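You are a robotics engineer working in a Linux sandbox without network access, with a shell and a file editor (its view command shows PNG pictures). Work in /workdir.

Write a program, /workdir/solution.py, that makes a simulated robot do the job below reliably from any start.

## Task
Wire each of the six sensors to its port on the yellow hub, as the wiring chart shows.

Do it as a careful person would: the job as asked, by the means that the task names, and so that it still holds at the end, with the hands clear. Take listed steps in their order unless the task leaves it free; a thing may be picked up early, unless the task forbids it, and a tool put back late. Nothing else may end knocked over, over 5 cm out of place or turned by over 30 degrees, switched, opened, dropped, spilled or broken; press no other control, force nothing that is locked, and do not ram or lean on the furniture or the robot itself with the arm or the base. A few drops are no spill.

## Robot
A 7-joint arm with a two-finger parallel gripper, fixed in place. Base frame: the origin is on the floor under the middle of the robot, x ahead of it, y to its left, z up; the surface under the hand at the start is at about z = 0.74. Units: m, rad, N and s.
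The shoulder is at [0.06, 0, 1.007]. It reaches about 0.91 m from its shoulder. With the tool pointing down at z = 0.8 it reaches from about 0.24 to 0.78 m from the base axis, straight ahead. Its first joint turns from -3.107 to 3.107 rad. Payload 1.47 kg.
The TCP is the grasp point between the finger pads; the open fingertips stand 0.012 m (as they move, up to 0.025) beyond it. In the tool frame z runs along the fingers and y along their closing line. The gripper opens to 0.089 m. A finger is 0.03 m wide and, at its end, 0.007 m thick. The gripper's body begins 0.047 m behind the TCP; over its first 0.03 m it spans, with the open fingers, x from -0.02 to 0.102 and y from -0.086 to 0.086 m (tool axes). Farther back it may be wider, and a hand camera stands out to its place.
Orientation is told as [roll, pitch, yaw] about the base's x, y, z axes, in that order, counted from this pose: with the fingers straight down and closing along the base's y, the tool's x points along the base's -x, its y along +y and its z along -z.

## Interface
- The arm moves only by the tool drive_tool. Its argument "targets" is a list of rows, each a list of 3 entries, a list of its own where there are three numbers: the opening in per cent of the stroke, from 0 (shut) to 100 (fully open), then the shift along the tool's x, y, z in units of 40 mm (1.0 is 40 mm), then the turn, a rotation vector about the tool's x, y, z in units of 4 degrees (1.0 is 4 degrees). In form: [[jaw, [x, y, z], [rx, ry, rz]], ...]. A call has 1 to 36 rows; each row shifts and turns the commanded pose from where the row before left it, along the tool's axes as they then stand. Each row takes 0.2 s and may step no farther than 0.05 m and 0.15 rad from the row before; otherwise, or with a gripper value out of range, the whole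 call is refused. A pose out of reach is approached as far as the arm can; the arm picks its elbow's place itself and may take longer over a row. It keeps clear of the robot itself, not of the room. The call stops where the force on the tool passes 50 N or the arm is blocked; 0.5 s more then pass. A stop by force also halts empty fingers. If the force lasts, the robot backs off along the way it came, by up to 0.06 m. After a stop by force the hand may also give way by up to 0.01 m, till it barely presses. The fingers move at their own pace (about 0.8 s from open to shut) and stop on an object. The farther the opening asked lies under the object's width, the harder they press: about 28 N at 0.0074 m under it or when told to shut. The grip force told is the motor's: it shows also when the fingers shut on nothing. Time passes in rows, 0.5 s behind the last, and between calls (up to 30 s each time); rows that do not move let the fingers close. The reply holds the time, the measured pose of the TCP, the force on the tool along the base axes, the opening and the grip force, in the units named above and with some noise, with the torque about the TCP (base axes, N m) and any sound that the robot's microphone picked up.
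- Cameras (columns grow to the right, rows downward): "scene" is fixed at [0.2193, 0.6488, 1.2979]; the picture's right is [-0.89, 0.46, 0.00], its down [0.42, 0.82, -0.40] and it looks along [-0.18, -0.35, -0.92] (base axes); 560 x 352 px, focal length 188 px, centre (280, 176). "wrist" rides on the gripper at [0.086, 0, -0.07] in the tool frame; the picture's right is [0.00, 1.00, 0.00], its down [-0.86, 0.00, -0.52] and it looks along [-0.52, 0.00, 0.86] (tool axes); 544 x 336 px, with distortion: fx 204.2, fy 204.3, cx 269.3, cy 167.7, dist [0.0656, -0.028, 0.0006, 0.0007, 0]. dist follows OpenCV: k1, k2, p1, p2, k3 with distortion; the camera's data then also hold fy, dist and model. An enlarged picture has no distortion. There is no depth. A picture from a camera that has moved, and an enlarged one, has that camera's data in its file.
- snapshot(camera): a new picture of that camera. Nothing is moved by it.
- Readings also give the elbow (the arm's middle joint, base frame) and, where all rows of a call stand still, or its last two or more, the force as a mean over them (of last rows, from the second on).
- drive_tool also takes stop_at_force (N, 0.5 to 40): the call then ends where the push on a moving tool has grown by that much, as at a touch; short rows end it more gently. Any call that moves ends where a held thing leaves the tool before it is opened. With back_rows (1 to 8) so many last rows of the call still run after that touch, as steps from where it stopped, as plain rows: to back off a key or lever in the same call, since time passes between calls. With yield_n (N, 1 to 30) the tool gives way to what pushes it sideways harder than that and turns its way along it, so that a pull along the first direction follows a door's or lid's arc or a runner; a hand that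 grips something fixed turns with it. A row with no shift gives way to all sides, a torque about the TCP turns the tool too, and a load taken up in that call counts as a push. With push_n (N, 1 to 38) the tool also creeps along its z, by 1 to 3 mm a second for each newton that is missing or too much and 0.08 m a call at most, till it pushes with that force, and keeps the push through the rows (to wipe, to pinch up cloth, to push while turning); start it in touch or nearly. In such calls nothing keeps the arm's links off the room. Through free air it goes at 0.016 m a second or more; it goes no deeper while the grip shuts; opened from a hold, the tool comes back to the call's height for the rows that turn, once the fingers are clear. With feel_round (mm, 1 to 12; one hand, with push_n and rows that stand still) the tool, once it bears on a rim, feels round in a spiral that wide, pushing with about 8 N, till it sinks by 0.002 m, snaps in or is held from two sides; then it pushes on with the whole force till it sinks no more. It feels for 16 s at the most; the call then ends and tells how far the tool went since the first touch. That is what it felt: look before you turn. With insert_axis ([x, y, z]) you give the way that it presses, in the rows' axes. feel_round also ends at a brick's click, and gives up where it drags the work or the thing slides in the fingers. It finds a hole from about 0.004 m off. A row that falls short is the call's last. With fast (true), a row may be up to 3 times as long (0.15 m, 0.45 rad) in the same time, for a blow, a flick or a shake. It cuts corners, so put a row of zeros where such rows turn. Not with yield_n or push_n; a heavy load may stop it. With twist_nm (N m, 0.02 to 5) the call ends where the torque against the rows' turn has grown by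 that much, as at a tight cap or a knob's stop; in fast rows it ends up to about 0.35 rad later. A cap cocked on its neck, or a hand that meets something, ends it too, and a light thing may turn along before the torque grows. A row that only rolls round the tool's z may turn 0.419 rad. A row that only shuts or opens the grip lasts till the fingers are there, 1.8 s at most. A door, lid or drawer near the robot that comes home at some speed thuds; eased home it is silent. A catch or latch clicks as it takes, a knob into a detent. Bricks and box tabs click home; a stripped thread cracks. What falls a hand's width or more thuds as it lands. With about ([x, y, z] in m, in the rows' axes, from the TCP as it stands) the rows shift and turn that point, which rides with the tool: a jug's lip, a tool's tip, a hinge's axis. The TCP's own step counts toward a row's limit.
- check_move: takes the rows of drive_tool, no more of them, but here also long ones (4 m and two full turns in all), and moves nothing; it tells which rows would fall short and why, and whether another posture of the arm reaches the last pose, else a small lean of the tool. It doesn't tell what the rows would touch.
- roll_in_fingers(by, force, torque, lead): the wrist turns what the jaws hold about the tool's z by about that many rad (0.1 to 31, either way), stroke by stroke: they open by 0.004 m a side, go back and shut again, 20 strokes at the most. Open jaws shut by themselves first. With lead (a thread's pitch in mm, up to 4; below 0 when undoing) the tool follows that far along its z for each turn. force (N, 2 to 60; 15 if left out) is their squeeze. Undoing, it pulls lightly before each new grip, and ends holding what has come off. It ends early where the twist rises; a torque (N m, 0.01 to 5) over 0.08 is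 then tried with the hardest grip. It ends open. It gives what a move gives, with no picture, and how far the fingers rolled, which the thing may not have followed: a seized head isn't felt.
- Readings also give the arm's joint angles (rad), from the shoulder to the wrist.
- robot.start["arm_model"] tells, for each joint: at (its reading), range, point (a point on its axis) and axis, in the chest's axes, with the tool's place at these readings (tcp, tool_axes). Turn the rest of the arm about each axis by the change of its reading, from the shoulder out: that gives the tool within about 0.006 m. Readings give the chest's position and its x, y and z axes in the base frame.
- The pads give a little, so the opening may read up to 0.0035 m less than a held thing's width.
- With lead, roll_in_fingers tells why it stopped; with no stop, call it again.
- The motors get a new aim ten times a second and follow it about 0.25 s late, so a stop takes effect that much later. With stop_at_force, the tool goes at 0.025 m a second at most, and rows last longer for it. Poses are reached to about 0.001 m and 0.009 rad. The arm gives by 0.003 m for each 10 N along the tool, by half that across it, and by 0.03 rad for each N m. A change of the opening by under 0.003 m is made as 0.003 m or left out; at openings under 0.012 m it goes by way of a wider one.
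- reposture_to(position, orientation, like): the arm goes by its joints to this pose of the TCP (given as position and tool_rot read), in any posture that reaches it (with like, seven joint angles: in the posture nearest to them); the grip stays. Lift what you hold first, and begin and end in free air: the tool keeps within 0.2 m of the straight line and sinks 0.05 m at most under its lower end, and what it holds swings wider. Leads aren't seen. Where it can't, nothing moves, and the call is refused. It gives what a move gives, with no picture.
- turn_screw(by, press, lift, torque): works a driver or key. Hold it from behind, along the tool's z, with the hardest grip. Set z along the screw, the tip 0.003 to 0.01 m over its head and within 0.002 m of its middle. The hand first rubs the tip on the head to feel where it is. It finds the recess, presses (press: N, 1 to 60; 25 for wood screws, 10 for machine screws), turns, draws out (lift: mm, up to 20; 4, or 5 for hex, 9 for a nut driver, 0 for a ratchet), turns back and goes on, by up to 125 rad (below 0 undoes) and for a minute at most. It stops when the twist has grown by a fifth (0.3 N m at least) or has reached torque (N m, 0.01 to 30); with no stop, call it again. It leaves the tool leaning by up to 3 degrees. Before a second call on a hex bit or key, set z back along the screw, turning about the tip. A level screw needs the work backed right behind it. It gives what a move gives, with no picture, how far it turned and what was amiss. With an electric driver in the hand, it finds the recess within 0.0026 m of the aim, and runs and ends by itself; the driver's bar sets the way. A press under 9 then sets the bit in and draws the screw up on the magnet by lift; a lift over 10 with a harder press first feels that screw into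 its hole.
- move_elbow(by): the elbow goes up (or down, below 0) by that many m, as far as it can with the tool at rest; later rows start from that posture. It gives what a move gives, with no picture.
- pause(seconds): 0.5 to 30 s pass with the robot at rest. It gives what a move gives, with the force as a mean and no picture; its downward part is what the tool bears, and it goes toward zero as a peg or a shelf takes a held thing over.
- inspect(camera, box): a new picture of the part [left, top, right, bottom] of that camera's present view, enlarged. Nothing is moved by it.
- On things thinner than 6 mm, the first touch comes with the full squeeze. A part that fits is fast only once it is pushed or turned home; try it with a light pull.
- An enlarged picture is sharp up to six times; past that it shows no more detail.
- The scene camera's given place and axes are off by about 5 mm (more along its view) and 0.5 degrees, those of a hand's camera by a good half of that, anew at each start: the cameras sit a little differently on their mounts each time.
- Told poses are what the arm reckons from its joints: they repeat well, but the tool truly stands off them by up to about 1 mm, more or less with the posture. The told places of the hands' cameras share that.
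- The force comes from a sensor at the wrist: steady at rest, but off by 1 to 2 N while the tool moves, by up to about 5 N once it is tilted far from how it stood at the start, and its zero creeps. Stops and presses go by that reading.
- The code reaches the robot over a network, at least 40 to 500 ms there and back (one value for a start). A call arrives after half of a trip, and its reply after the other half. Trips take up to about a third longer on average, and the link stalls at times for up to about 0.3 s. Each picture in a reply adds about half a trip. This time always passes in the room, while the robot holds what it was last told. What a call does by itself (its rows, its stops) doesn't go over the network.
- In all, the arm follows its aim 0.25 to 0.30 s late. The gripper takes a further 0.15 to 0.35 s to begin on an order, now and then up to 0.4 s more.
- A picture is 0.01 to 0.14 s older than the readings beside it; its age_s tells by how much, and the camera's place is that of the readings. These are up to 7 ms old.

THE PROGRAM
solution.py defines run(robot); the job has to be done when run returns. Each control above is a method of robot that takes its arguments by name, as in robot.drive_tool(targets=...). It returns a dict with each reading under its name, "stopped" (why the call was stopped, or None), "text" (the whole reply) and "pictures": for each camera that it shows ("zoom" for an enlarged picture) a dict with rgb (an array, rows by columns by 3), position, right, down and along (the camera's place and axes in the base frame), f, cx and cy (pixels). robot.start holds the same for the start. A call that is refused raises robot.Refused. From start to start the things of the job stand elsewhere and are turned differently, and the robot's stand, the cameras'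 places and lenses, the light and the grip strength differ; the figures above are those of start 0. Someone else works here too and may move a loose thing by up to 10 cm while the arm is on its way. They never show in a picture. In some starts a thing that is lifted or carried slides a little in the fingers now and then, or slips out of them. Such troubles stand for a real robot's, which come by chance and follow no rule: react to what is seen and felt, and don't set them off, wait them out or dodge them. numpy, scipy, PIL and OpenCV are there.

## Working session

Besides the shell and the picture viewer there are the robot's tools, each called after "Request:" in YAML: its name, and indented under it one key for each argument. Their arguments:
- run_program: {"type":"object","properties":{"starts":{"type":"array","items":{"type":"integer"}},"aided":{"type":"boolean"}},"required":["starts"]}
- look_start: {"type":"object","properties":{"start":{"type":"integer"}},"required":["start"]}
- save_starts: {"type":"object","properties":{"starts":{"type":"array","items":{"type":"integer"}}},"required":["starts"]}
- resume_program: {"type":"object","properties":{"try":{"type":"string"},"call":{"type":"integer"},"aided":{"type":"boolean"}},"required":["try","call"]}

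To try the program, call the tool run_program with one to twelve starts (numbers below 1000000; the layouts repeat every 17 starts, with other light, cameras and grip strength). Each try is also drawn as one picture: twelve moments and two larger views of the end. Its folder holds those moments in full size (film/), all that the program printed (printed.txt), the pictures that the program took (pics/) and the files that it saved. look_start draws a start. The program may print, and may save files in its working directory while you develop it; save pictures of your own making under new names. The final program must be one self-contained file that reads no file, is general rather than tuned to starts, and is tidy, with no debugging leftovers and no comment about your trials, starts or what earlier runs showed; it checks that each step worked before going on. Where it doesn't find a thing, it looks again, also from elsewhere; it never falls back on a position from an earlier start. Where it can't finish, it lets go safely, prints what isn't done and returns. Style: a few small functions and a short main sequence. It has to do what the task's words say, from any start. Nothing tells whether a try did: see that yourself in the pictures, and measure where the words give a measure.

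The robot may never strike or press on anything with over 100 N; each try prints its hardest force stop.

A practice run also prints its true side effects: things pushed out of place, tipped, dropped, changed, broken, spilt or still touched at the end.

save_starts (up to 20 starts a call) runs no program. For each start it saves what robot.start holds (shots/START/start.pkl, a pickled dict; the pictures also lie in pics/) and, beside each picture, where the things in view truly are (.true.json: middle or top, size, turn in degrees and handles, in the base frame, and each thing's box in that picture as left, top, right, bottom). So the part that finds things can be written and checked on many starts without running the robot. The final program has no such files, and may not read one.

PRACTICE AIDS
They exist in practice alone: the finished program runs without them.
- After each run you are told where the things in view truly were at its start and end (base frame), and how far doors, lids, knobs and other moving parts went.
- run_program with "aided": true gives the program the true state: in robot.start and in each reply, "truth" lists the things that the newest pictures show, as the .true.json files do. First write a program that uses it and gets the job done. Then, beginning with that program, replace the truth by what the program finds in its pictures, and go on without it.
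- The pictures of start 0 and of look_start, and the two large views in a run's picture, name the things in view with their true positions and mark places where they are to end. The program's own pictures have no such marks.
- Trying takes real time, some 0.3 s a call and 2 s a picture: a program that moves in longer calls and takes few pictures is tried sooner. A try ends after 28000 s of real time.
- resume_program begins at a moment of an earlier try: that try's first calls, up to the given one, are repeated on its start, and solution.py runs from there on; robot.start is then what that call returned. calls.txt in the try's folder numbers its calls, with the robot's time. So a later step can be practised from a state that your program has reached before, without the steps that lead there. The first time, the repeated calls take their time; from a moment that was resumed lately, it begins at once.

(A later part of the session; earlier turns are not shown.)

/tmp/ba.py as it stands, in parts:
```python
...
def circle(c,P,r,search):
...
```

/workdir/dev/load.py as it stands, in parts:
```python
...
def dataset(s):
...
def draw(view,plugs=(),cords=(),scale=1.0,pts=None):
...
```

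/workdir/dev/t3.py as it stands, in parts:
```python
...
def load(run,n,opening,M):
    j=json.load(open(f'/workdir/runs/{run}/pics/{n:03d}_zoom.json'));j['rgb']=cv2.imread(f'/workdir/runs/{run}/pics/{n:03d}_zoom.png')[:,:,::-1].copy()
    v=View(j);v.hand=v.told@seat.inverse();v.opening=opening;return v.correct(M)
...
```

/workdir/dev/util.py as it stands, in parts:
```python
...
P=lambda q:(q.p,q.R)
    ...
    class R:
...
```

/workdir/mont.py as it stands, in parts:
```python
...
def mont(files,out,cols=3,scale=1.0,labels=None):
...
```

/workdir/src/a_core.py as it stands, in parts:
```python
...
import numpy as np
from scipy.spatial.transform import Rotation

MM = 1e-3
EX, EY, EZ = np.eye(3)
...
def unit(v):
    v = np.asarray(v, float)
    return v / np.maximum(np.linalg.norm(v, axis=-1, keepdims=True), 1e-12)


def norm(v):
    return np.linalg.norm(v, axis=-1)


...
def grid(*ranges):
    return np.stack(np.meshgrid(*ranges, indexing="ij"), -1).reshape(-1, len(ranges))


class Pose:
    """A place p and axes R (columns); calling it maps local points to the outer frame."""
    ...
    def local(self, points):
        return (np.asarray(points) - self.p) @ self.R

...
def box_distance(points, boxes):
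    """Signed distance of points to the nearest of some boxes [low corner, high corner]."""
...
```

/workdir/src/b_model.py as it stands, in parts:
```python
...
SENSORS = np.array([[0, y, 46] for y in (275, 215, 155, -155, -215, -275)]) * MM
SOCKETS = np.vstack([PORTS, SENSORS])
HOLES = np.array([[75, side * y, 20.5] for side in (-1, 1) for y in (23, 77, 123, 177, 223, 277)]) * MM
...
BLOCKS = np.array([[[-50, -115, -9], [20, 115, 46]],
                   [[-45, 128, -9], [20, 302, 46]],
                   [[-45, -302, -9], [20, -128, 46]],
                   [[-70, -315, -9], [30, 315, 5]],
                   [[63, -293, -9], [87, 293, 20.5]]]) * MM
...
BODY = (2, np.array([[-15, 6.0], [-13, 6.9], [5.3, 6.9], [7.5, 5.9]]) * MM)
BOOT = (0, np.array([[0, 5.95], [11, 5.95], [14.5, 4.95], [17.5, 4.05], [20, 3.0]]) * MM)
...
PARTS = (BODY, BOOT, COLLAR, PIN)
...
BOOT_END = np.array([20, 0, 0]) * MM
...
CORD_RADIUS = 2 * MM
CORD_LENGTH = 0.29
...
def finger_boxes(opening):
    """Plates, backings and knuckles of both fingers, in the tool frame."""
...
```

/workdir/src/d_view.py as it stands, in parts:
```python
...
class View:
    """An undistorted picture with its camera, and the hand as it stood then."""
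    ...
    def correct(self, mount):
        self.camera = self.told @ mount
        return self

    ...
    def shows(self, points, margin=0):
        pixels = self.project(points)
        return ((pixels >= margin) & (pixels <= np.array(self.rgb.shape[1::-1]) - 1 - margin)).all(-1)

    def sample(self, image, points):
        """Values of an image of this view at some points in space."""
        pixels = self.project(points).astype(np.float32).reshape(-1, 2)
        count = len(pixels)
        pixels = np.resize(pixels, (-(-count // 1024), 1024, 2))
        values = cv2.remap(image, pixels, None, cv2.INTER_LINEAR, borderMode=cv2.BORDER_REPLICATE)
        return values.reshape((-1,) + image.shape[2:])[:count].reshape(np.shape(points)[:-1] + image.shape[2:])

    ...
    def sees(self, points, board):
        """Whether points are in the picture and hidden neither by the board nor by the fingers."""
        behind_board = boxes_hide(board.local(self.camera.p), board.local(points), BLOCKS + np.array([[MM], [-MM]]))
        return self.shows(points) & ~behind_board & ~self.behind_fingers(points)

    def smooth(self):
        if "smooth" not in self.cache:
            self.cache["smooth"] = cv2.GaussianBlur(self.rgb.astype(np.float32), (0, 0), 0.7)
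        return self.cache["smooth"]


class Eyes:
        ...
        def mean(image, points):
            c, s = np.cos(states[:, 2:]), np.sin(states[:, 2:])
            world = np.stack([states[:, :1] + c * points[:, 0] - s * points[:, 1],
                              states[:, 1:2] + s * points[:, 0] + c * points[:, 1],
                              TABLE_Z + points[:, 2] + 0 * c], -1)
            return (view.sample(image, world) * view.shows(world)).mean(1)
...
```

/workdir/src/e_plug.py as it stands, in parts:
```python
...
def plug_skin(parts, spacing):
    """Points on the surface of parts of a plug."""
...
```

```bash
cd /workdir; cat dev/build.sh dev/util.py dev/load.py dev/e9.py mont.py
```

```text
#!/bin/bash
cd /workdir; cat src/[a-y]_*.py "$@" > solution.py; python3 -m py_compile solution.py && wc -l solution.py


import pickle, time, os
np.set_printoptions(precision=4,suppress=True,linewidth=170)
P=lambda q:(q.p,q.R)
def pack(v): return (dict(rgb=v.rgb,f=v.f,cx=v.centre[0],cy=v.centre[1],position=v.told.p,right=v.told.R[:,0],down=v.told.R[:,1],along=v.told.R[:,2]),P(v.hand) if v.hand is not None else None,v.opening)
def viewpoint(arm,eyes,board,eye,spin=0.0,pitch=0.3,roll=0.0):
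    base=np.arctan2(board.R[1,0],board.R[0,0])+np.pi+spin
    for pull in np.arange(0,0.2,0.025):
        e=eye-pull*unit(eye*[1,1,0])
        for h,pt in itertools.product((0,0.5,-0.5),(pitch,pitch-0.15,pitch+0.15,0)):
            R=turn(EZ*(base+h))@DOWN@turn(EY*pt)@turn(EX*roll)
            pose=Pose(e-R@eyes.seat.p,R)
            if arm.model.posture(pose) is not None: return pose
def setup(robot,run):
    d=pickle.load(open(f'/workdir/runs/{run}/log.pkl','rb'))
    st=pickle.load(open('/workdir/dev/start_%s.pkl'%run.split('start')[1],'rb'))
    class R:
        def __getattr__(s,k): return getattr(robot,k)
    r=R();r.start=st
    arm=Arm(r);eyes=Eyes(r,arm);eyes.mount=Pose(*d['mount']);arm.note(robot.pause(seconds=0.5));arm.jaw=min(arm.opening,FULL_OPENING)
    return arm,eyes,Pose(*d['board']),[Pose(*p) for p in d['plugs']]
def draw(view,plugs=(),cords=(),scale=1.0,pts=None):
    im=cv2.resize(view.rgb[:,:,::-1],None,fx=scale,fy=scale,interpolation=cv2.INTER_CUBIC)
    F=lambda P:np.round(((view.project(P)+.5)*scale-.5)*16).astype(np.int32)
    for k,p in enumerate(plugs):
        if not view.shows(p.p,-200): continue
        for part in (BODY,BOOT,COLLAR,PIN):
            cv2.polylines(im,[cv2.convexHull(F(p(plug_skin((part,),0.001))))],True,(0,255,0) if part is BODY or part is BOOT else (255,255,0),1,cv2.LINE_AA,4)
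        cv2.putText(im,str(k),tuple((F(p.p)//16).tolist()),0,.4,(255,255,255))
    for c in cords:
        cv2.polylines(im,[F(c)],False,(255,255,0),1,cv2.LINE_AA,4)
    if pts is not None:
        for q in F(pts): cv2.circle(im,tuple(q.tolist()),16,(255,0,255),-1,cv2.LINE_AA,4)
    return im
SHOTS=[]
def shot(label,im):
    im=np.ascontiguousarray(im);cv2.putText(im,label,(3,14),0,0.5,(0,255,255),1);SHOTS.append(cv2.resize(im,(544,336)))
    L=SHOTS+[SHOTS[0]*0]*(-len(SHOTS)%3)
    cv2.imwrite('sheet.png',np.vstack([np.hstack(L[i:i+3]) for i in range(0,len(L),3)]))
def scene_shot(robot,label,point,zoom=6):
    v=View(robot.start['pictures']['scene']) if 'scene' in robot.start.get('pictures',{}) else None
    c=v.project(point);h=np.array([280,176])/zoom;c=np.clip(c,h,np.array([560,352])-h)
    shot(label,robot.inspect(camera='scene',box=np.r_[c-h,c+h].tolist())['pictures']['zoom']['rgb'][:,:,::-1])
def fmt(p): return '%s z%s x%s'%((p.p*1e3).round(1),p.R[:,2].round(2),p.R[:,0].round(2))
import glob,pickle,sys,time
sys.path.insert(0,'/workdir')
from mont import mont
for _f in sorted(glob.glob('/workdir/src/[a-y]_*.py')): exec(compile(open(_f).read(),_f,'exec'))
np.set_printoptions(precision=4,suppress=True,linewidth=170)
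def dataset(s):
    import os
    d=pickle.load(open(f'/workdir/runs/006_start{s}/log.pkl','rb'))
    views=[View(p,Pose(*h),o) for p,h,o in d['views']]
    f=f'/workdir/dev/cal{s}.pkl'
    if not os.path.exists(f):
        b=Pose(*d['board']);b.p[2]=0.74
        import re
        src=open('/workdir/src/d_view.py').read();src=src[src.index('def calibrate'):];src=src[:src.index('return poses(values) + (misfit,)')]+'return poses(values) + (misfit,)\n'
        src=re.sub(r'values, prior = .*','values, prior = np.zeros(12), np.array([.002,.002,30]+[.005]*3+[.03]*3+[.02]*3)',src)
        g=dict(globals());exec(src,g)
        B,M,e=g['calibrate'](views[:-1],b);pickle.dump(((B.p,B.R),(M.p,M.R)),open(f,'wb'));print(B.p,M.p,e)
    B,M=[Pose(*x) for x in pickle.load(open(f,'rb'))]
    return [v.correct(M) for v in views[:-1]],B,d['truth']
STARTS=(0,1,4,5,8,9,10,13)
def draw(view,plugs=(),cords=(),scale=1.0,pts=None):
    im=cv2.resize(view.rgb[:,:,::-1],None,fx=scale,fy=scale,interpolation=cv2.INTER_CUBIC)
    F=lambda P:np.round(((view.project(P)+.5)*scale-.5)*16).astype(np.int32)
    for k,p in enumerate(plugs):
        if not view.shows(p.p,-30): continue
        for part in (BODY,BOOT,COLLAR,PIN):
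            cv2.polylines(im,[cv2.convexHull(F(p(plug_skin((part,),0.001))))],True,(0,255,0) if part in(BODY,BOOT) else (255,255,0),1,cv2.LINE_AA,4) if False else cv2.polylines(im,[cv2.convexHull(F(p(plug_skin((part,),0.001))))],True,(0,255,0) if part[1][0,1]<0.0061 and part is not PIN else (255,255,0),1,cv2.LINE_AA,4)
        cv2.putText(im,str(k),tuple((F(p.p)//16).tolist()),0,.4,(255,255,255))
    for c in cords:
        cv2.polylines(im,[F(c)],False,(255,255,0),1,cv2.LINE_AA,4)
    if pts is not None:
        for q in F(pts): cv2.circle(im,tuple(q.tolist()),16,(255,0,255),-1,cv2.LINE_AA,4)
    return im
def truth_match(p,T):
    c=p([0.0065,0,-0.01375]);T=[t for t in T if 'plug' in t['name']]
    t=min(T,key=lambda t:norm(c-t['centre']))
    return (c-t['centre'])*1e3,t['tilt'],np.degrees(np.arccos(p.R[2,2]))
ROUND=[(.02,.11,.4),(.02,.33,.4),(.19,.37,.25),(.19,.19,.25),(.19,0,.25),(.19,-.19,.25),(.19,-.37,.25),(.02,-.33,.4),(.02,-.11,.4)]
def run(robot):
    t0=time.time()
    arm=Arm(robot);eyes=Eyes(robot,arm);arm.grip(1)
    board,s=find_board(View(robot.start['pictures']['scene']))
    arm.travel(viewpoint(arm,eyes,board,board([0.1,0,0.38])),0.98)
    v0=eyes.look_at(board([0.05,0,0]),1.05);board,s2=find_board(v0)
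    views=[];cal=[];chart=[];J=[]
    for y,spin,roll in ((-.1,-1.3,.25),(.1,1.3,-.25)):
        arm.travel(viewpoint(arm,eyes,board,board([.06,y,.28]),spin,-0.1,roll),0.93)
        cal+=[eyes.look_at(board([0.03,y-np.sign(y)*d,0.03]),2.2) for d in(0.03,0.16)]
    t1=arm.reply['t'];r1=time.time()
    for x,y,pitch in ROUND:
        arm.travel(viewpoint(arm,eyes,board,board([x,y,.29]),0,pitch),0.9);J.append(arm.joints[2])
        views+=[eyes.look_at(board([0.06 if x<.1 else .14,np.clip(y+d,-.32,.32),0]),1.7) for d in(-.13,.13)]
    t2=arm.reply['t'];r2=time.time()
    B,M,e=calibrate(views+cal,board);eyes.mount=M
    for y in(-.1,.1):
        R=B.R@turn(EZ*np.pi)@DOWN@turn(EY*1.3);arm.move(Pose(B([0.05,y,.36])-R@eyes.seat.p,R))
        chart+=[eyes.look_at(B([.3,0,.2]),z) for z in(1.05,2.2)]
    F=find_plugs(views+cal,B)
    print('%.2f'%(e*1e3),len(F),'%.0f %.0f'%(t2-t1,r2-r1),np.round(J,1))
    pickle.dump(dict(views=[pack(v) for v in views+cal+[v0]],chart=[pack(v) for v in chart],board=P(B),mount=P(M),plugs=[P(p) for p,_ in F]),open('log.pkl','wb'))
import sys,cv2,numpy as np
def mont(files,out,cols=3,scale=1.0,labels=None):
    ims=[cv2.imread(f) if isinstance(f,str) else f for f in files]
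    h=max(i.shape[0] for i in ims);w=max(i.shape[1] for i in ims)
    res=[]
    for k,i in enumerate(ims):
        c=np.zeros((h,w,3),np.uint8);c[:i.shape[0],:i.shape[1]]=i
        if scale!=1: c=cv2.resize(c,None,fx=scale,fy=scale,interpolation=cv2.INTER_CUBIC if scale>1 else cv2.INTER_AREA)
        lab=labels[k] if labels else (files[k].split('/')[-1][:-4] if isinstance(files[k],str) else str(k))
        cv2.putText(c,lab,(3,14),0,0.45,(0,255,255),1)
        res.append(c)
    while len(res)%cols: res.append(res[0]*0)
    cv2.imwrite(out,np.vstack([np.hstack(res[i:i+cols]) for i in range(0,len(res),cols)]))
if __name__=='__main__':
    mont(sys.argv[4:],sys.argv[1],int(sys.argv[2]),float(sys.argv[3]))
```

```bash
cd /workdir; python3 - <<'E'
import re
s=open('dev/load.py').read()
a=s.index('def dataset');b=s.index('def draw')
s=s[:a]+'''def dataset(s):
    d=pickle.load(open(f'/workdir/runs/0{13 if s<9 else 14}_start{s}/log.pkl','rb'))
    M=Pose(*d['mount']);mk=lambda L:[View(p,Pose(*h),o).correct(M) for p,h,o in L]
    return mk(d['views'])[:-1],Pose(*d['board']),[Pose(*p) for p in d['plugs']],mk(d['chart'])
def ortho(views,B,z=0.003,cell=0.0008,x0=-0.2,x1=0.36,y=0.45):
    xs=np.arange(x1,x0,-cell);ys=np.arange(y,-y,-cell)
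    G=grid(xs,ys,[z]);G[:,2]=np.where(box_distance(G*[1,1,0]+[0,0,.03],BLOCKS[:3])<0,.046,z);P=B(G)
    best=np.full(len(P),9.);im=np.zeros((len(P),3),np.float32)
    for v in views:
        ok=v.shows(P);i=np.where(ok)[0];ok=v.sees(P[i]+EZ*.001,B);i=i[ok]
        c=norm((P[i]-v.camera.p)[:,:2]);u=c<best[i];i=i[u];best[i]=c[u]
        if len(i): im[i]=v.sample(v.rgb.astype(np.float32),P[i])
    return np.ascontiguousarray(im.reshape(len(xs),len(ys),3)[:,:,::-1].astype(np.uint8)),(lambda Q:np.c_[(y-B.local(Q)[:,1])/cell,(x1-B.local(Q)[:,0])/cell])
'''+s[b:]
open('dev/load.py','w').write(s)
E
cat > dev/t4.py <<'E'
exec(open('/workdir/dev/load.py').read())
S=[int(a) for a in sys.argv[1:]];L=[]
for s in S:
    V,B,PL,C=dataset(s)
    im,F=ortho(V[:18],B,x0=-0.1,x1=0.3,y=0.4,cell=0.0009);L.append(im)
mont(L,'v/o.png',2,1,[str(s) for s in S])
E
python3 dev/t4.py 0 1 2 3 4 5
```

```text
(no output)
```

View /workdir/v/o.png

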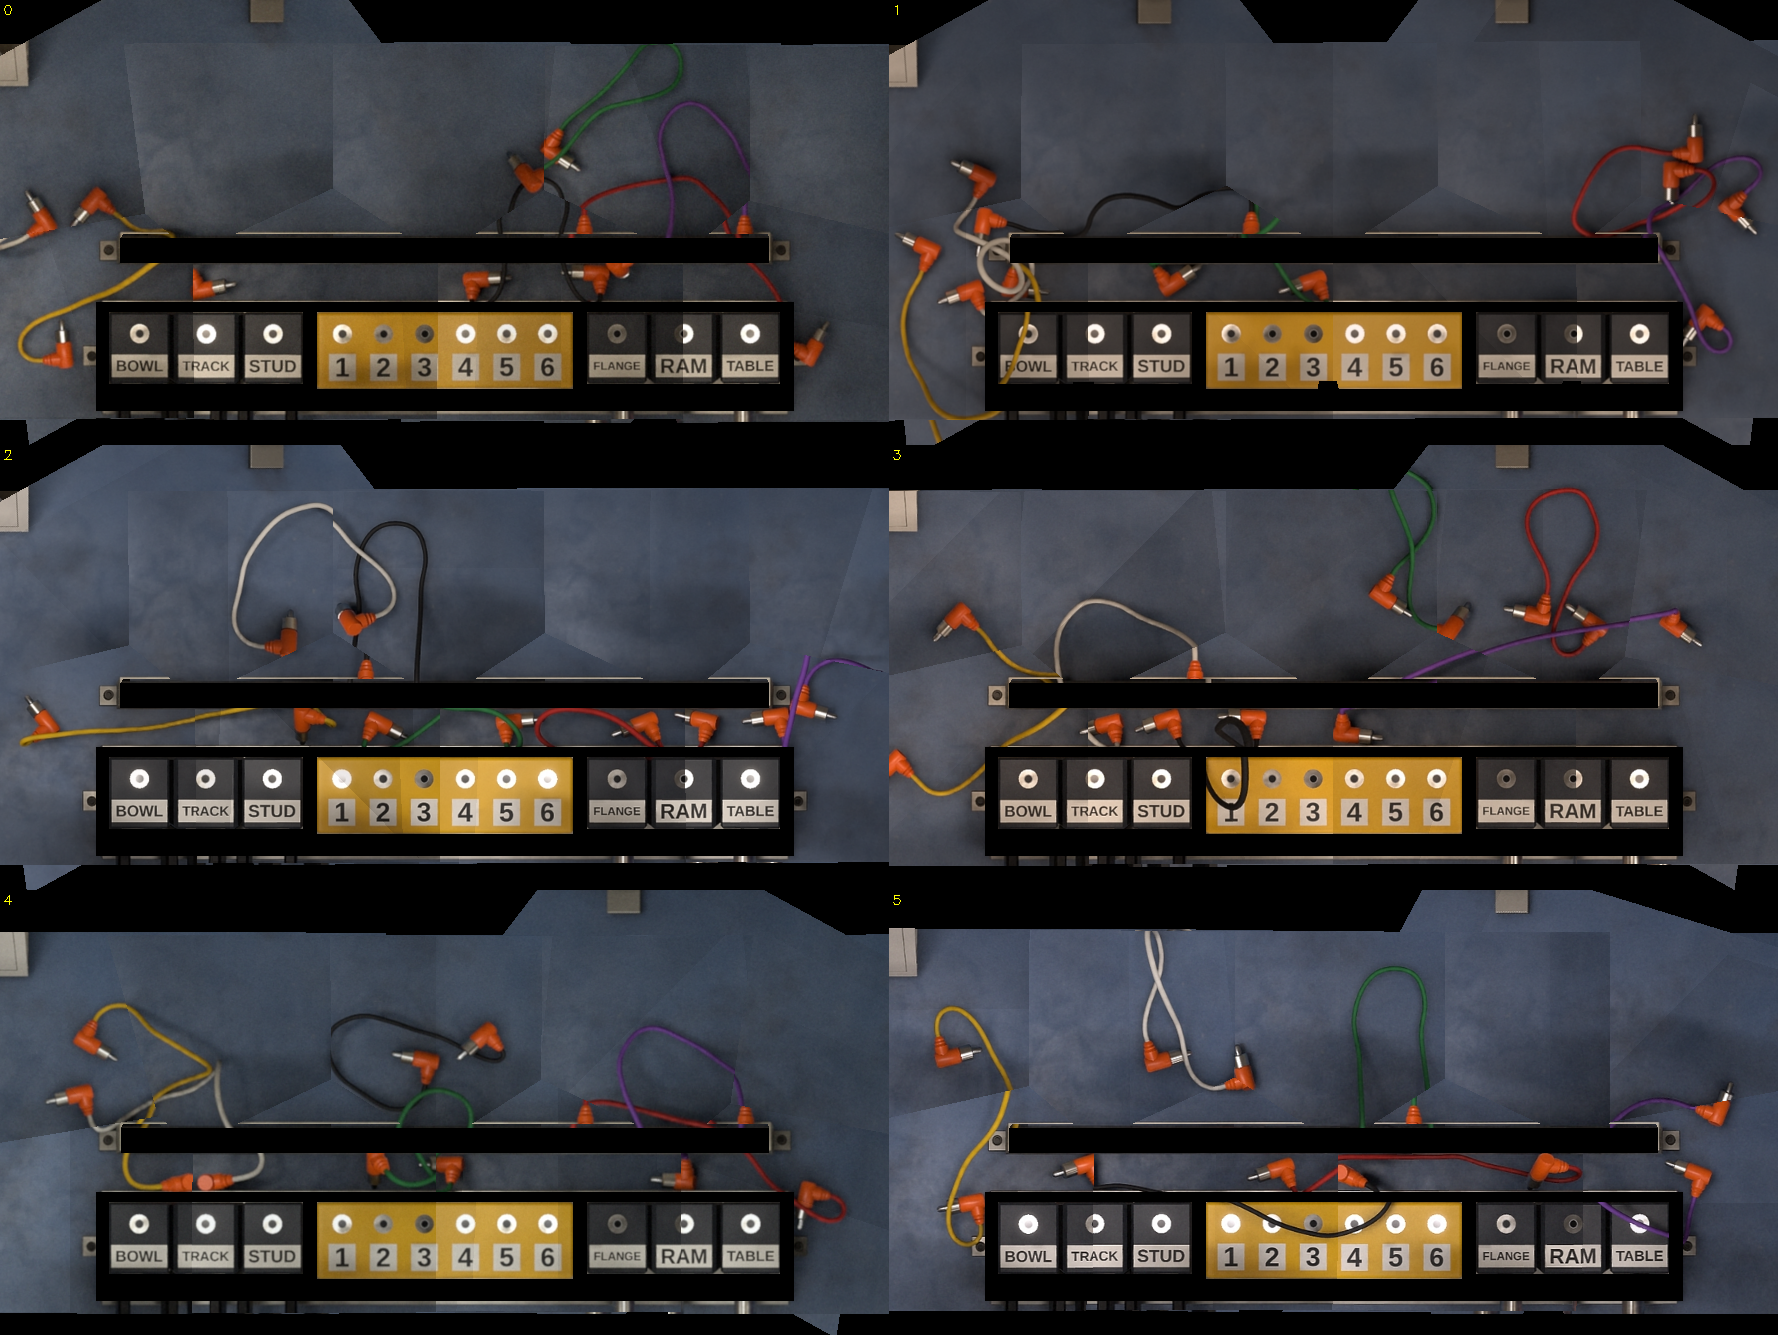

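```bash
cd /workdir; cat > dev/t5.py <<'E'
exec(open('/workdir/dev/load.py').read())
s=int(sys.argv[1]);V,B,PL,C=dataset(s)
I=[int(a) for a in sys.argv[2:]]
mont([draw(V[i]) for i in I],'v/o.png',3,1,[str(i) for i in I])
E
python3 dev/t5.py 5 0 1 3 5 7 8 9 14 17
```

```text
(no output)
```

View /workdir/v/o.png

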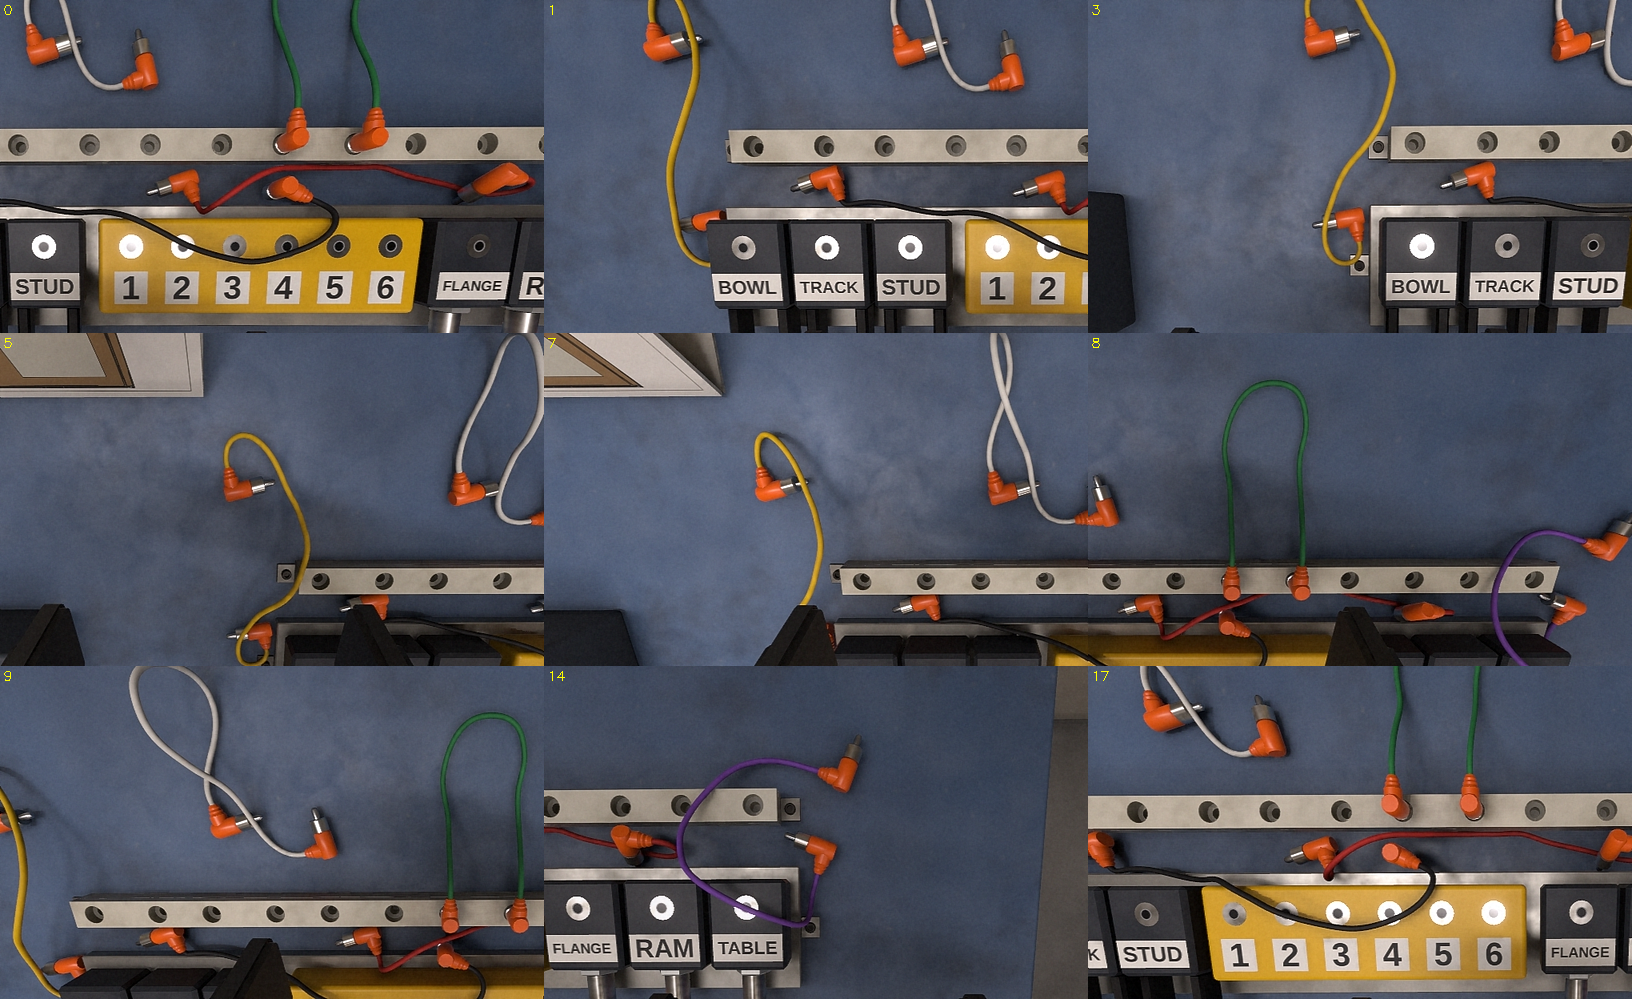

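```bash
cd /workdir; cat > dev/t6.py <<'E'
exec(open('/workdir/dev/load.py').read())
im=np.full((700,1400,3),200,np.uint8)
for s in range(17):
    V,B,PL,C=dataset(s)
    lab=(SENSORS[:,None]+grid(np.linspace(-37,-20,8),np.linspace(-22,22,12),[0])*MM).reshape(-1,3)
    W=np.vstack([v.sample(v.smooth(),B(lab))[v.sees(B(lab+EZ*MM),B)] for v in V]);w=np.percentile(W,70,axis=0)
    T=np.median(np.vstack([v.rgb.reshape(-1,3)[::50] for v in V[4:14]]),0)
    print(s,w.round(),(T/w).round(2))
    L=[]
    for p in PL:
        q=p([[.023,0,0]])
        c=[v.sample(v.smooth(),q)[0] for v in V if v.sees(q,B)[0]]
        L.append(np.median(c,0))
    for c in L+[T]:
        l=np.log((c+5)/(w+5));a=l[0]-l[1];b=l[2]-(l[0]+l[1])/2
        col=tuple(int(x) for x in np.clip(c[::-1]*1.3,0,255))
        cv2.circle(im,(int(300+a*200),int(250-b*200)),4,col,-1)
        cv2.circle(im,(int(1000+np.hypot(a,b)*200),int(50-l.mean()*200)),4,col,-1)
for k in range(-3,4):
    cv2.line(im,(300+k*100,0),(300+k*100,700),(150,150,150));cv2.line(im,(0,250+k*100),(1400,250+k*100),(150,150,150));cv2.line(im,(1000+k*100,0),(1000+k*100,700),(150,150,150))
cv2.imwrite('v/o.png',cv2.resize(im,None,fx=.8,fy=.8))
E
python3 dev/t6.py
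```

```text
0 [183. 169. 149.] [0.34 0.4  0.5 ]
1 [187. 169. 151.] [0.33 0.38 0.48]
2 [203. 193. 183.] [0.34 0.39 0.5 ]
3 [205. 185. 167.] [0.34 0.38 0.48]
4 [186. 183. 171.] [0.33 0.38 0.48]
5 [207. 196. 189.] [0.33 0.39 0.49]
6 [168. 155. 134.] [0.33 0.39 0.49]
7 [200. 179. 160.] [0.35 0.4  0.49]
8 [233. 216. 190.] [0.33 0.37 0.46]
9 [188. 168. 141.] [0.32 0.36 0.45]
10 [206. 185. 160.] [0.34 0.39 0.49]
11 [173. 162. 141.] [0.33 0.38 0.47]
12 [190. 170. 161.] [0.32 0.37 0.47]
13 [224. 211. 194.] [0.35 0.4  0.5 ]
14 [227. 204. 180.] [0.34 0.39 0.48]
15 [178. 168. 151.] [0.35 0.4  0.5 ]
16 [203. 191. 171.] [0.31 0.36 0.45]
```

View /workdir/v/o.png

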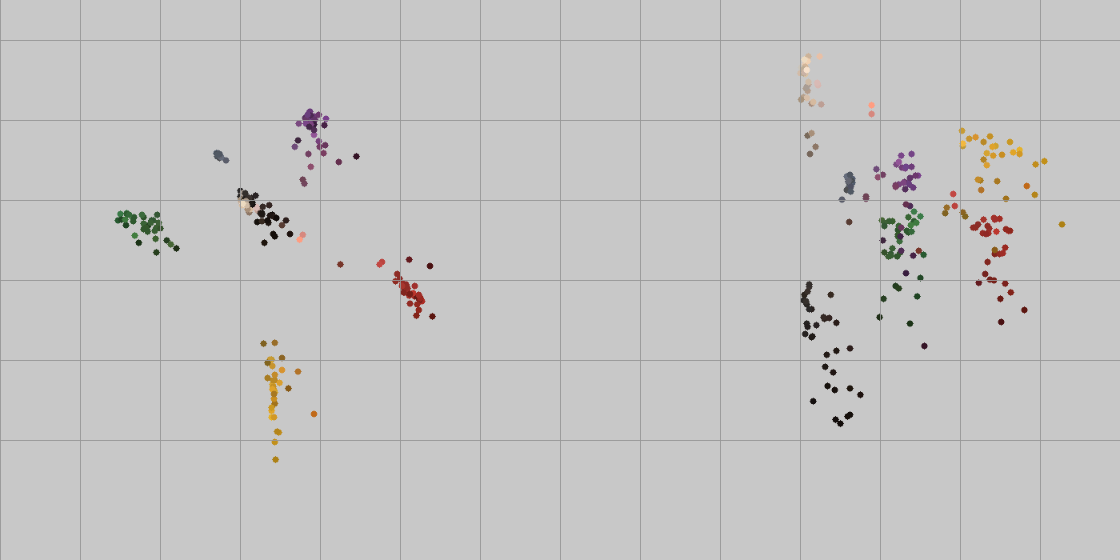

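```bash
cd /workdir; cat > src/g_cord.py <<'E'


# ---------------------------------------------------------------- tracing cords

COLOURS = ("yellow", "white", "black", "green", "red", "purple")
YELLOW, WHITE, BLACK, GREEN, RED, PURPLE, GREY, ORANGE, BLUE = range(9)
# Tints as (log red over green, log blue over both), against the white of the labels.
TINTS = ((YELLOW, 0.2, -1.0), (GREEN, -0.5, -0.1), (RED, 0.95, -0.5), (RED, 0.65, -0.3), (PURPLE, 0.35, 0.4),
         (GREY, 0.0, 0.0), (GREY, 0.15, -0.25), (ORANGE, 0.8, -0.9), (ORANGE, 0.5, -0.5), (BLUE, -0.14, 0.27))
CORD_STEP = 5 * MM
BENDS = np.array([[0.0, 0.0]] + [[size * np.cos(a), size * np.sin(a)] for k, size in enumerate((0.15, 0.33, 0.6))
                                 for a in (np.arange(6) + k / 2) * np.pi / 3])


def label_white(views, board):
    points = board((SENSORS[:, None] + grid(np.linspace(-37, -20, 8), np.linspace(-22, 22, 12), [1]) * MM).reshape(-1, 3))
    return np.percentile(np.vstack([v.sample(v.smooth(), points)[v.sees(points, board)] for v in views]), 70, axis=0)


def colour_classes(view, white, width):
    """The class of each pixel; width is that of a cord, in pixels."""
    red, green, blue = cv2.split(np.log((view.smooth() + 5) / (white + 5).astype(np.float32)))
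    a, b, light = red - green, blue - (red + green) / 2, (red + green + blue) / 3
    nearest = np.argmin([(a - np.float32(x)) ** 2 + (b - np.float32(y)) ** 2 for _, x, y in TINTS], 0)
    classes = np.array([tint[0] for tint in TINTS], np.uint8)[nearest]
    groove = cv2.morphologyEx(light, cv2.MORPH_BLACKHAT, np.ones((int(2 * width) | 1,) * 2))
    classes[(classes == GREY) & (light > -0.9)] = WHITE
    classes[((classes == GREY) & (light < -1.2)) | ((classes == BLUE) & (light < -1.4) & (groove > 0.3))] = BLACK
    return classes


def solid_depth(view, board):
    """How far along the view the board or a finger stops the sight, for every second pixel."""
    rows, columns = view.rgb.shape[:2]
    rays = np.dstack([*np.meshgrid((np.arange(0, columns, 2) + 0.5 - view.centre[0]) / view.f,
                                   (np.arange(0, rows, 2) + 0.5 - view.centre[1]) / view.f), np.ones((rows // 2, columns // 2))])
    depth = np.full(rays.shape[:2], 9, np.float32)
    for frame, boxes in ((board, BLOCKS), (view.hand, finger_boxes(view.opening) + np.array([[-MM], [MM]]))):
        eye = frame.local(view.camera.p)
        slow = np.moveaxis(1 / (rays @ view.camera.R.T @ frame.R + 1e-9), -1, 0).astype(np.float32)
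        for low, high in (boxes - eye).astype(np.float32):
            a, b = low[:, None, None] * slow, high[:, None, None] * slow
            enter, leave = np.minimum(a, b).max(0), np.maximum(a, b).min(0)
            depth = np.where((enter < leave) & (enter > 0), np.minimum(depth, enter), depth)
    return depth


def cord_map(view, board, white, colour):
    """For each pixel, how well it suits the middle of a cord of this colour: 1 well, 0 no telling, -1 not at all."""
    width = 2 * CORD_RADIUS * view.f / (view.camera.p[2] - board.p[2] - 0.02)
    if "classes" not in view.cache:
        view.cache["classes"], view.cache["solid"] = colour_classes(view, white, width), solid_depth(view, board)
    if colour not in view.cache:
        classes = view.cache["classes"]
        own = (classes == colour).astype(np.uint8)
        depth = cv2.distanceTransform(own, cv2.DIST_L2, 3) - cv2.distanceTransform(1 - own, cv2.DIST_L2, 3)
        value = np.clip(cv2.GaussianBlur(depth, (0, 0), 0.8) / (0.4 * width), np.where(classes == BLUE, -1, -0.6), 1)
        value[cv2.morphologyEx(own, cv2.MORPH_OPEN, np.ones((int(1.9 * width) | 1,) * 2)) > 0] = 0
        view.cache[colour] = value.astype(np.float16)
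    return view.cache[colour]


class CordField:
    """Tells how well points in space suit a cord of one colour, by all views that see them."""

    def __init__(self, views, board, white, colour):
        self.board = board
        self.maps = np.array([cord_map(view, board, white, colour) for view in views])
        self.solid = np.array([view.cache["solid"] for view in views])
        lenses = [np.array([[v.f, 0, v.centre[0] + 0.5], [0, v.f, v.centre[1] + 0.5], [0, 0, 1]]) @ v.camera.R.T for v in views]
        self.lenses = np.array([np.c_[lens, -lens @ v.camera.p] for lens, v in zip(lenses, views)], np.float32)

    def __call__(self, points):
        x, y, z = np.moveaxis(self.lenses @ np.c_[points, np.ones(len(points))].T.astype(np.float32), 1, 0)
        x, y = x / z, y / z
        v, k = np.nonzero((z > 0.03) & (x >= 0) & (y >= 0) & (x < self.maps.shape[2]) & (y < self.maps.shape[1]))
        x, y = x[v, k].astype(int), y[v, k].astype(int)
        seen = z[v, k] < self.solid[v, y // 2, x // 2] + MM
        value = np.bincount(k, seen * self.maps[v, y, x], len(points)) / (np.bincount(k, seen, len(points)) + 0.7)
        return value - 1.5 * inside_board(self.board.local(points))


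def inside_board(points):
    x, y, z = points.T
    inside = z < 0.5 * MM
    for low, high in BLOCKS:
        inside |= (z < high[2]) & (x > low[0]) & (x < high[0]) & (y > low[1]) & (y < high[1])
    return inside


def trace(field, plug, steps, other=None, width=300):
    """Follow a cord from a plug's boot, to that of the other plug if given; gives its points and their mean merit."""
    points, ways, merit = plug(BOOT_END)[None], plug.R[:, :1].T, np.zeros(1)
    history, best, bend = [], (-np.inf, 0, 0), norm(BENDS)
    for step in range(steps + (3 if other else 0)):
        side = unit(np.cross(ways, [0.3, 0.5, 0.81]))[:, None]
        new_ways = unit(ways[:, None] + BENDS[:, :1] * side + BENDS[:, 1:] * np.cross(ways[:, None], side)).reshape(-1, 3)
        new_points = np.repeat(points, len(BENDS), 0) + CORD_STEP * new_ways
        new_merit = (merit[:, None] - 2.0 * bend ** 2).ravel() + field(new_points)
        rank = new_merit.copy()
        if other is not None:
            rank -= np.maximum(norm(new_points - other(BOOT_END)) / CORD_STEP - 0.9 * max(steps - step, 0) - 1, 0) * 2
        order = np.argsort(-rank)[:6 * width]
        cells = np.c_[new_points[order] / (3 * MM), new_ways[order] * 2].round().astype(int) @ 61 ** np.arange(6)
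        keep = order[np.sort(np.unique(cells, return_index=True)[1])[:width]]
        points, ways, merit = new_points[keep], new_ways[keep], new_merit[keep]
        history.append((points, keep // len(BENDS)))
        if step >= steps - (4 if other else 1):
            final = merit.copy()
            if other is not None:
                final -= norm(points - other(BOOT_END)) / (2 * MM) + 3 * (1 + ways @ other.R[:, 0])
            best = max(best, (final.max() / (step + 1), step, final.argmax()))
    cord, k = [], best[2]
    for points, parents in history[best[1]::-1]:
        cord, k = [points[k]] + cord, parents[k]
    return np.array([plug(BOOT_END)] + cord), best[0]


class Lead:
    """A cord as points from the first plug to the second, which may not have been found."""

    def __init__(self, colour, plugs, cord, clarity):
        self.colour, self.plugs, self.cord, self.clarity = colour, plugs, cord, clarity


def find_leads(views, board, white, plugs):
    """Pair the plugs by the colours of their cords, and trace these."""
    fields = [CordField(views, board, white, colour) for colour in range(len(COLOURS))]
    merit = np.array([[trace(field, plug, 8, width=30)[1] for field in fields] for plug in plugs]).reshape(-1, len(fields))
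    rows, columns = linear_sum_assignment(-np.repeat(merit, 2, 1))
    leads, steps = [], round(CORD_LENGTH / CORD_STEP)
    for colour, field in enumerate(fields):
        ends = [plugs[k] for k in rows[columns // 2 == colour]]
        if len(ends) == 2:
            (forth, one), (back, two) = trace(field, ends[0], steps, ends[1]), trace(field, ends[1], steps, ends[0])
            cord = forth if one > two else back[::-1]
        elif ends:
            cord = trace(field, ends[0], steps)[0]
        else:
            continue
        cord[1:-1] = (cord[:-2] + 2 * cord[1:-1] + cord[2:]) / 4
        leads.append(Lead(colour, ends, cord, field(cord)))
    return leads
E
sed -i 's/^from scipy.spatial.transform import Rotation/from scipy.optimize import linear_sum_assignment\nfrom scipy.spatial.transform import Rotation/' src/a_core.py
cat > dev/t7.py <<'E'
exec(open('/workdir/dev/load.py').read())
s=int(sys.argv[1]);V,B,PL,C=dataset(s);W=label_white(V,B)
I=[int(a) for a in sys.argv[2:]]
pal=np.array([[0,220,255],[255,255,255],[0,0,0],[0,200,0],[0,0,220],[200,0,160],[128,128,128],[0,130,255],[160,110,80]],np.uint8)
L=[]
for i in I:
    cord_map(V[i],B,W,0);L.append(pal[V[i].cache['classes']])
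mont(L,'v/o.png',3,1,[str(i) for i in I])
E
python3 dev/t7.py 5 0 3 8 9 14 17
```

```text
Traceback (most recent call last):
  File "/workdir/dev/t7.py", line 7, in <module>
    cord_map(V[i],B,W,0);L.append(pal[V[i].cache['classes']])
    ~~~~~~~~^^^^^^^^^^^^
  File "/workdir/src/g_cord.py", line 52, in cord_map
    view.cache["classes"], view.cache["solid"] = colour_classes(view, white, width), solid_depth(view, board)
                                                                                     ~~~~~~~~~~~^^^^^^^^^^^^^
  File "/workdir/src/g_cord.py", line 35, in solid_depth
    rays = np.dstack([*np.meshgrid((np.arange(0, columns, 2) + 0.5 - view.centre[0]) / view.f,
ValueError: all the input array dimensions except for the concatenation axis must match exactly, but along dimension 0, the array at index 0 has size 167 and the array at index 2 has size 166
```

View /workdir/v/o.png

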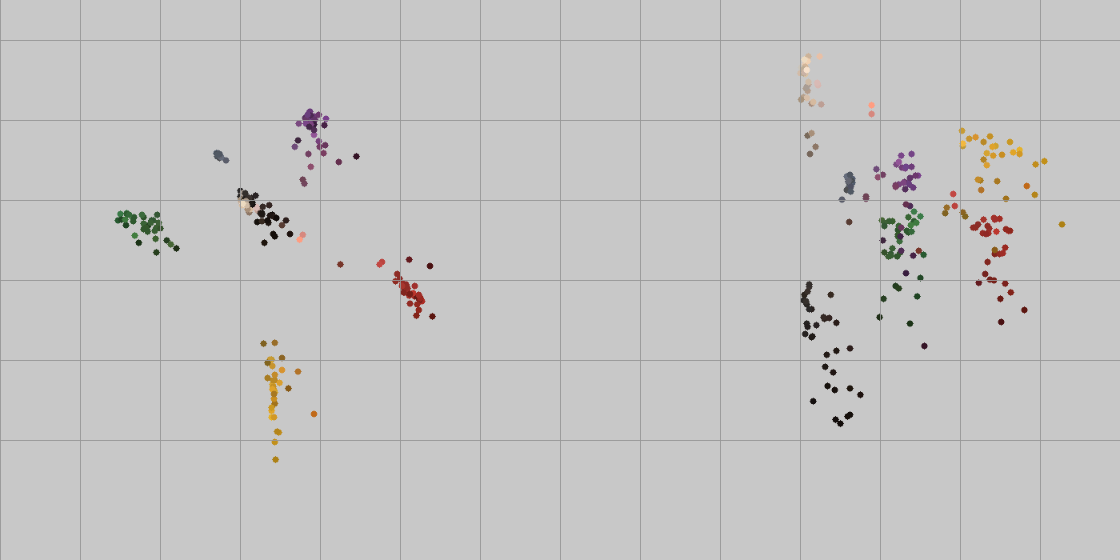

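```bash
cd /workdir; python3 - <<'E'
s=open('src/g_cord.py').read()
s=s.replace('''    rays = np.dstack([*np.meshgrid((np.arange(0, columns, 2) + 0.5 - view.centre[0]) / view.f,
                                   (np.arange(0, rows, 2) + 0.5 - view.centre[1]) / view.f), np.ones((rows // 2, columns // 2))])
''','''    x, y = np.meshgrid(np.arange(0.5, columns, 2) - view.centre[0], np.arange(0.5, rows, 2) - view.centre[1])
    rays = np.dstack([x, y, np.full(x.shape, view.f)]) / view.f
''')
s=s.replace('''        self.maps = np.array([cord_map(view, board, white, colour) for view in views])
        self.solid = np.array([view.cache["solid"] for view in views])
''','''        self.maps = stack([cord_map(view, board, white, colour) for view in views])
        self.solid = stack([view.cache["solid"] for view in views])
''')
s=s.replace('''class CordField:''','''def stack(images):
    size = np.max([image.shape for image in images], 0)
    return np.array([np.pad(image, [(0, rest) for rest in size - image.shape]) for image in images])


class CordField:''')
open('src/g_cord.py','w').write(s)
E
python3 dev/t7.py 5 0 3 8 9 14 17
```

```text
(no output)
```

View /workdir/v/o.png

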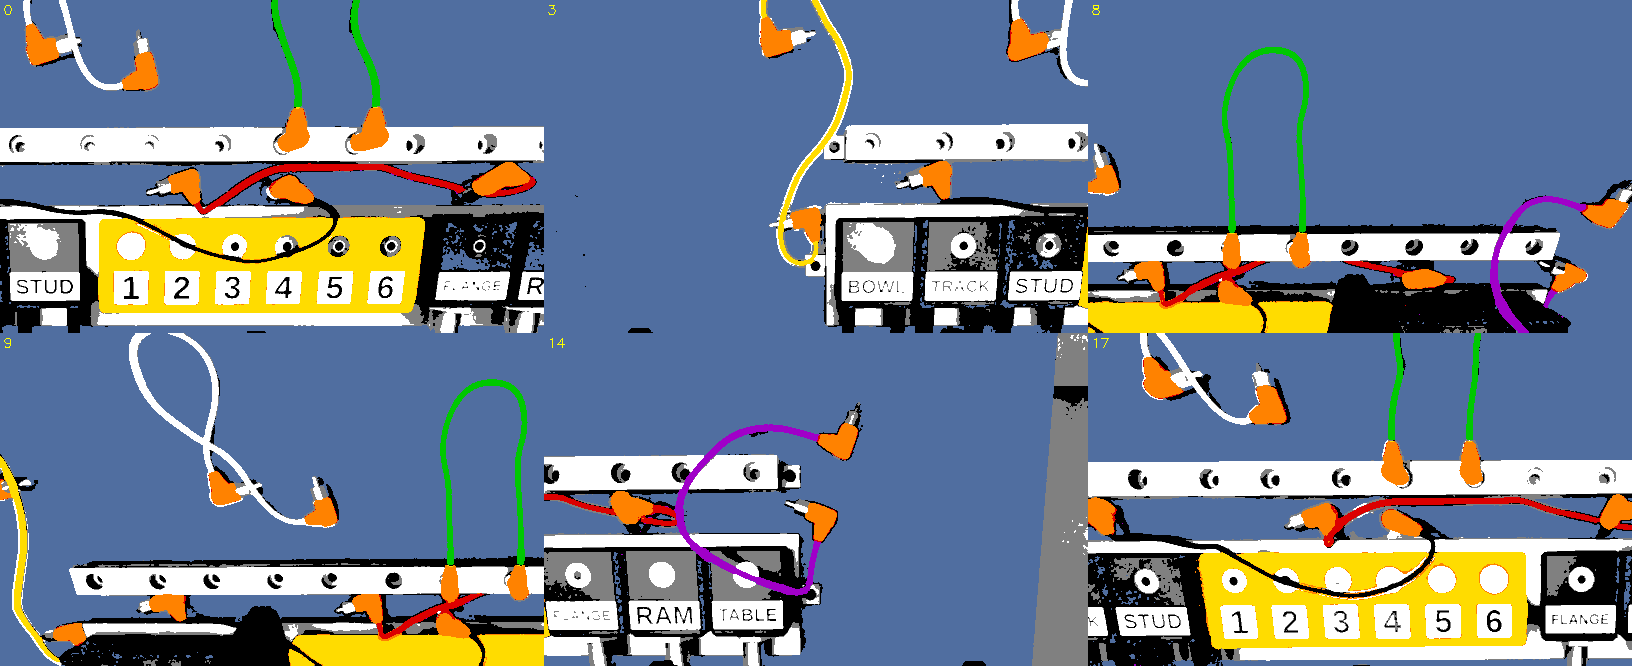

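```bash
cd /workdir; python3 - <<'E'
s=open('src/g_cord.py').read()
s=s.replace('''    classes[((classes == GREY) & (light < -1.2)) | ((classes == BLUE) & (light < -1.4) & (groove > 0.3))] = BLACK
''','''    classes[(classes == GREY) & (light < -1.35)] = BLACK
    classes[np.isin(classes, (GREY, BLUE, YELLOW, ORANGE)) & (green < -1.3) & (red < -1.1) & (groove > 0.3)] = BLACK
''')
open('src/g_cord.py','w').write(s)
E
cat > dev/t8.py <<'E'
exec(open('/workdir/dev/load.py').read())
pal=[(0,220,255),(255,255,255),(0,0,0),(0,200,0),(0,0,220),(200,0,160)]
def sketch(B,leads,w=900,h=430):
    im=np.full((h,w,3),(150,120,100),np.uint8)
    F=lambda Q:np.c_[w/2-Q[:,1]*1000,300-Q[:,0]*1000].round().astype(np.int32)
    for lo,hi in BLOCKS[[3,0,1,2,4]]:
        a,b=F(np.array([lo,hi]));cv2.rectangle(im,a.tolist(),b.tolist(),(110,110,110) if hi[2]>.01 else (170,170,170),-1)
    for q in F(np.vstack([SOCKETS,HOLES])): cv2.circle(im,q.tolist(),6,(190,190,190),1)
    for l in leads:
        for p in l.plugs:
            for part in PARTS: cv2.fillConvexPoly(im,cv2.convexHull(F(B.local(p(plug_skin((part,),.002))))),(0,130,255) if part is BODY or part is BOOT else (220,220,220))
    seg=sorted(((B.local(l.cord[k])[2],k,l) for l in leads for k in range(len(l.cord)-1)),key=lambda t:t[0])
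    for z,k,l in seg:
        a,b=F(B.local(l.cord[k:k+2]));cv2.line(im,a.tolist(),b.tolist(),pal[l.colour],int(2+z/.025))
    for l in leads:
        for k in np.where(l.clarity<-.05)[0]: cv2.circle(im,F(B.local(l.cord[k:k+1]))[0].tolist(),2,(255,255,0),-1)
    return im
if __name__=='__main__':
  L=[];S=[int(a) for a in sys.argv[1:]]
  for s in S:
    V,B,PL,C=dataset(s);W=label_white(V,B);t=time.time()
    leads=find_leads(V,B,W,PL)
    print(s,'%.1fs'%(time.time()-t),' '.join('%s:%d,%.2f,z%d'%(COLOURS[l.colour][0],len(l.cord),l.clarity.mean(),B.local(l.cord)[:,2].max()*1e3) for l in leads))
    pickle.dump([(l.colour,[(p.p,p.R) for p in l.plugs],l.cord,l.clarity) for l in leads],open(f'dev/leads{s}.pkl','wb'))
    L.append(sketch(B,leads))
  mont(L,'v/o.png',2,1,[str(s) for s in S])
E
python3 dev/t8.py 0 1 2 3 4 5
```

```text
0 4.6s y:62,0.70,z67 w:61,0.42,z77 b:62,0.53,z29 g:62,0.78,z17 r:62,0.73,z38 p:62,0.83,z39
1 4.2s y:59,0.73,z67 w:62,0.53,z76 b:62,0.65,z64 g:62,0.75,z72 r:62,0.80,z24 p:62,0.70,z31
2 4.6s y:62,0.72,z29 w:62,0.80,z32 b:62,0.71,z38 g:62,0.78,z56 r:62,0.63,z52 p:62,0.67,z85
3 4.1s y:62,0.76,z57 w:62,0.74,z38 b:61,0.45,z132 g:62,0.49,z31 r:62,0.76,z7 p:62,0.88,z27
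4 4.2s y:62,0.76,z38 w:62,0.62,z44 b:62,0.69,z24 g:62,0.76,z44 r:62,0.73,z38 p:62,0.82,z39
5 4.2s y:62,0.79,z50 w:62,0.64,z65 b:62,0.73,z53 g:62,0.86,z38 r:62,0.71,z37 p:62,0.82,z64/workdir/src/g_cord.py:81: RuntimeWarning: divide by zero encountered in divide
  x, y = x / z, y / z
```

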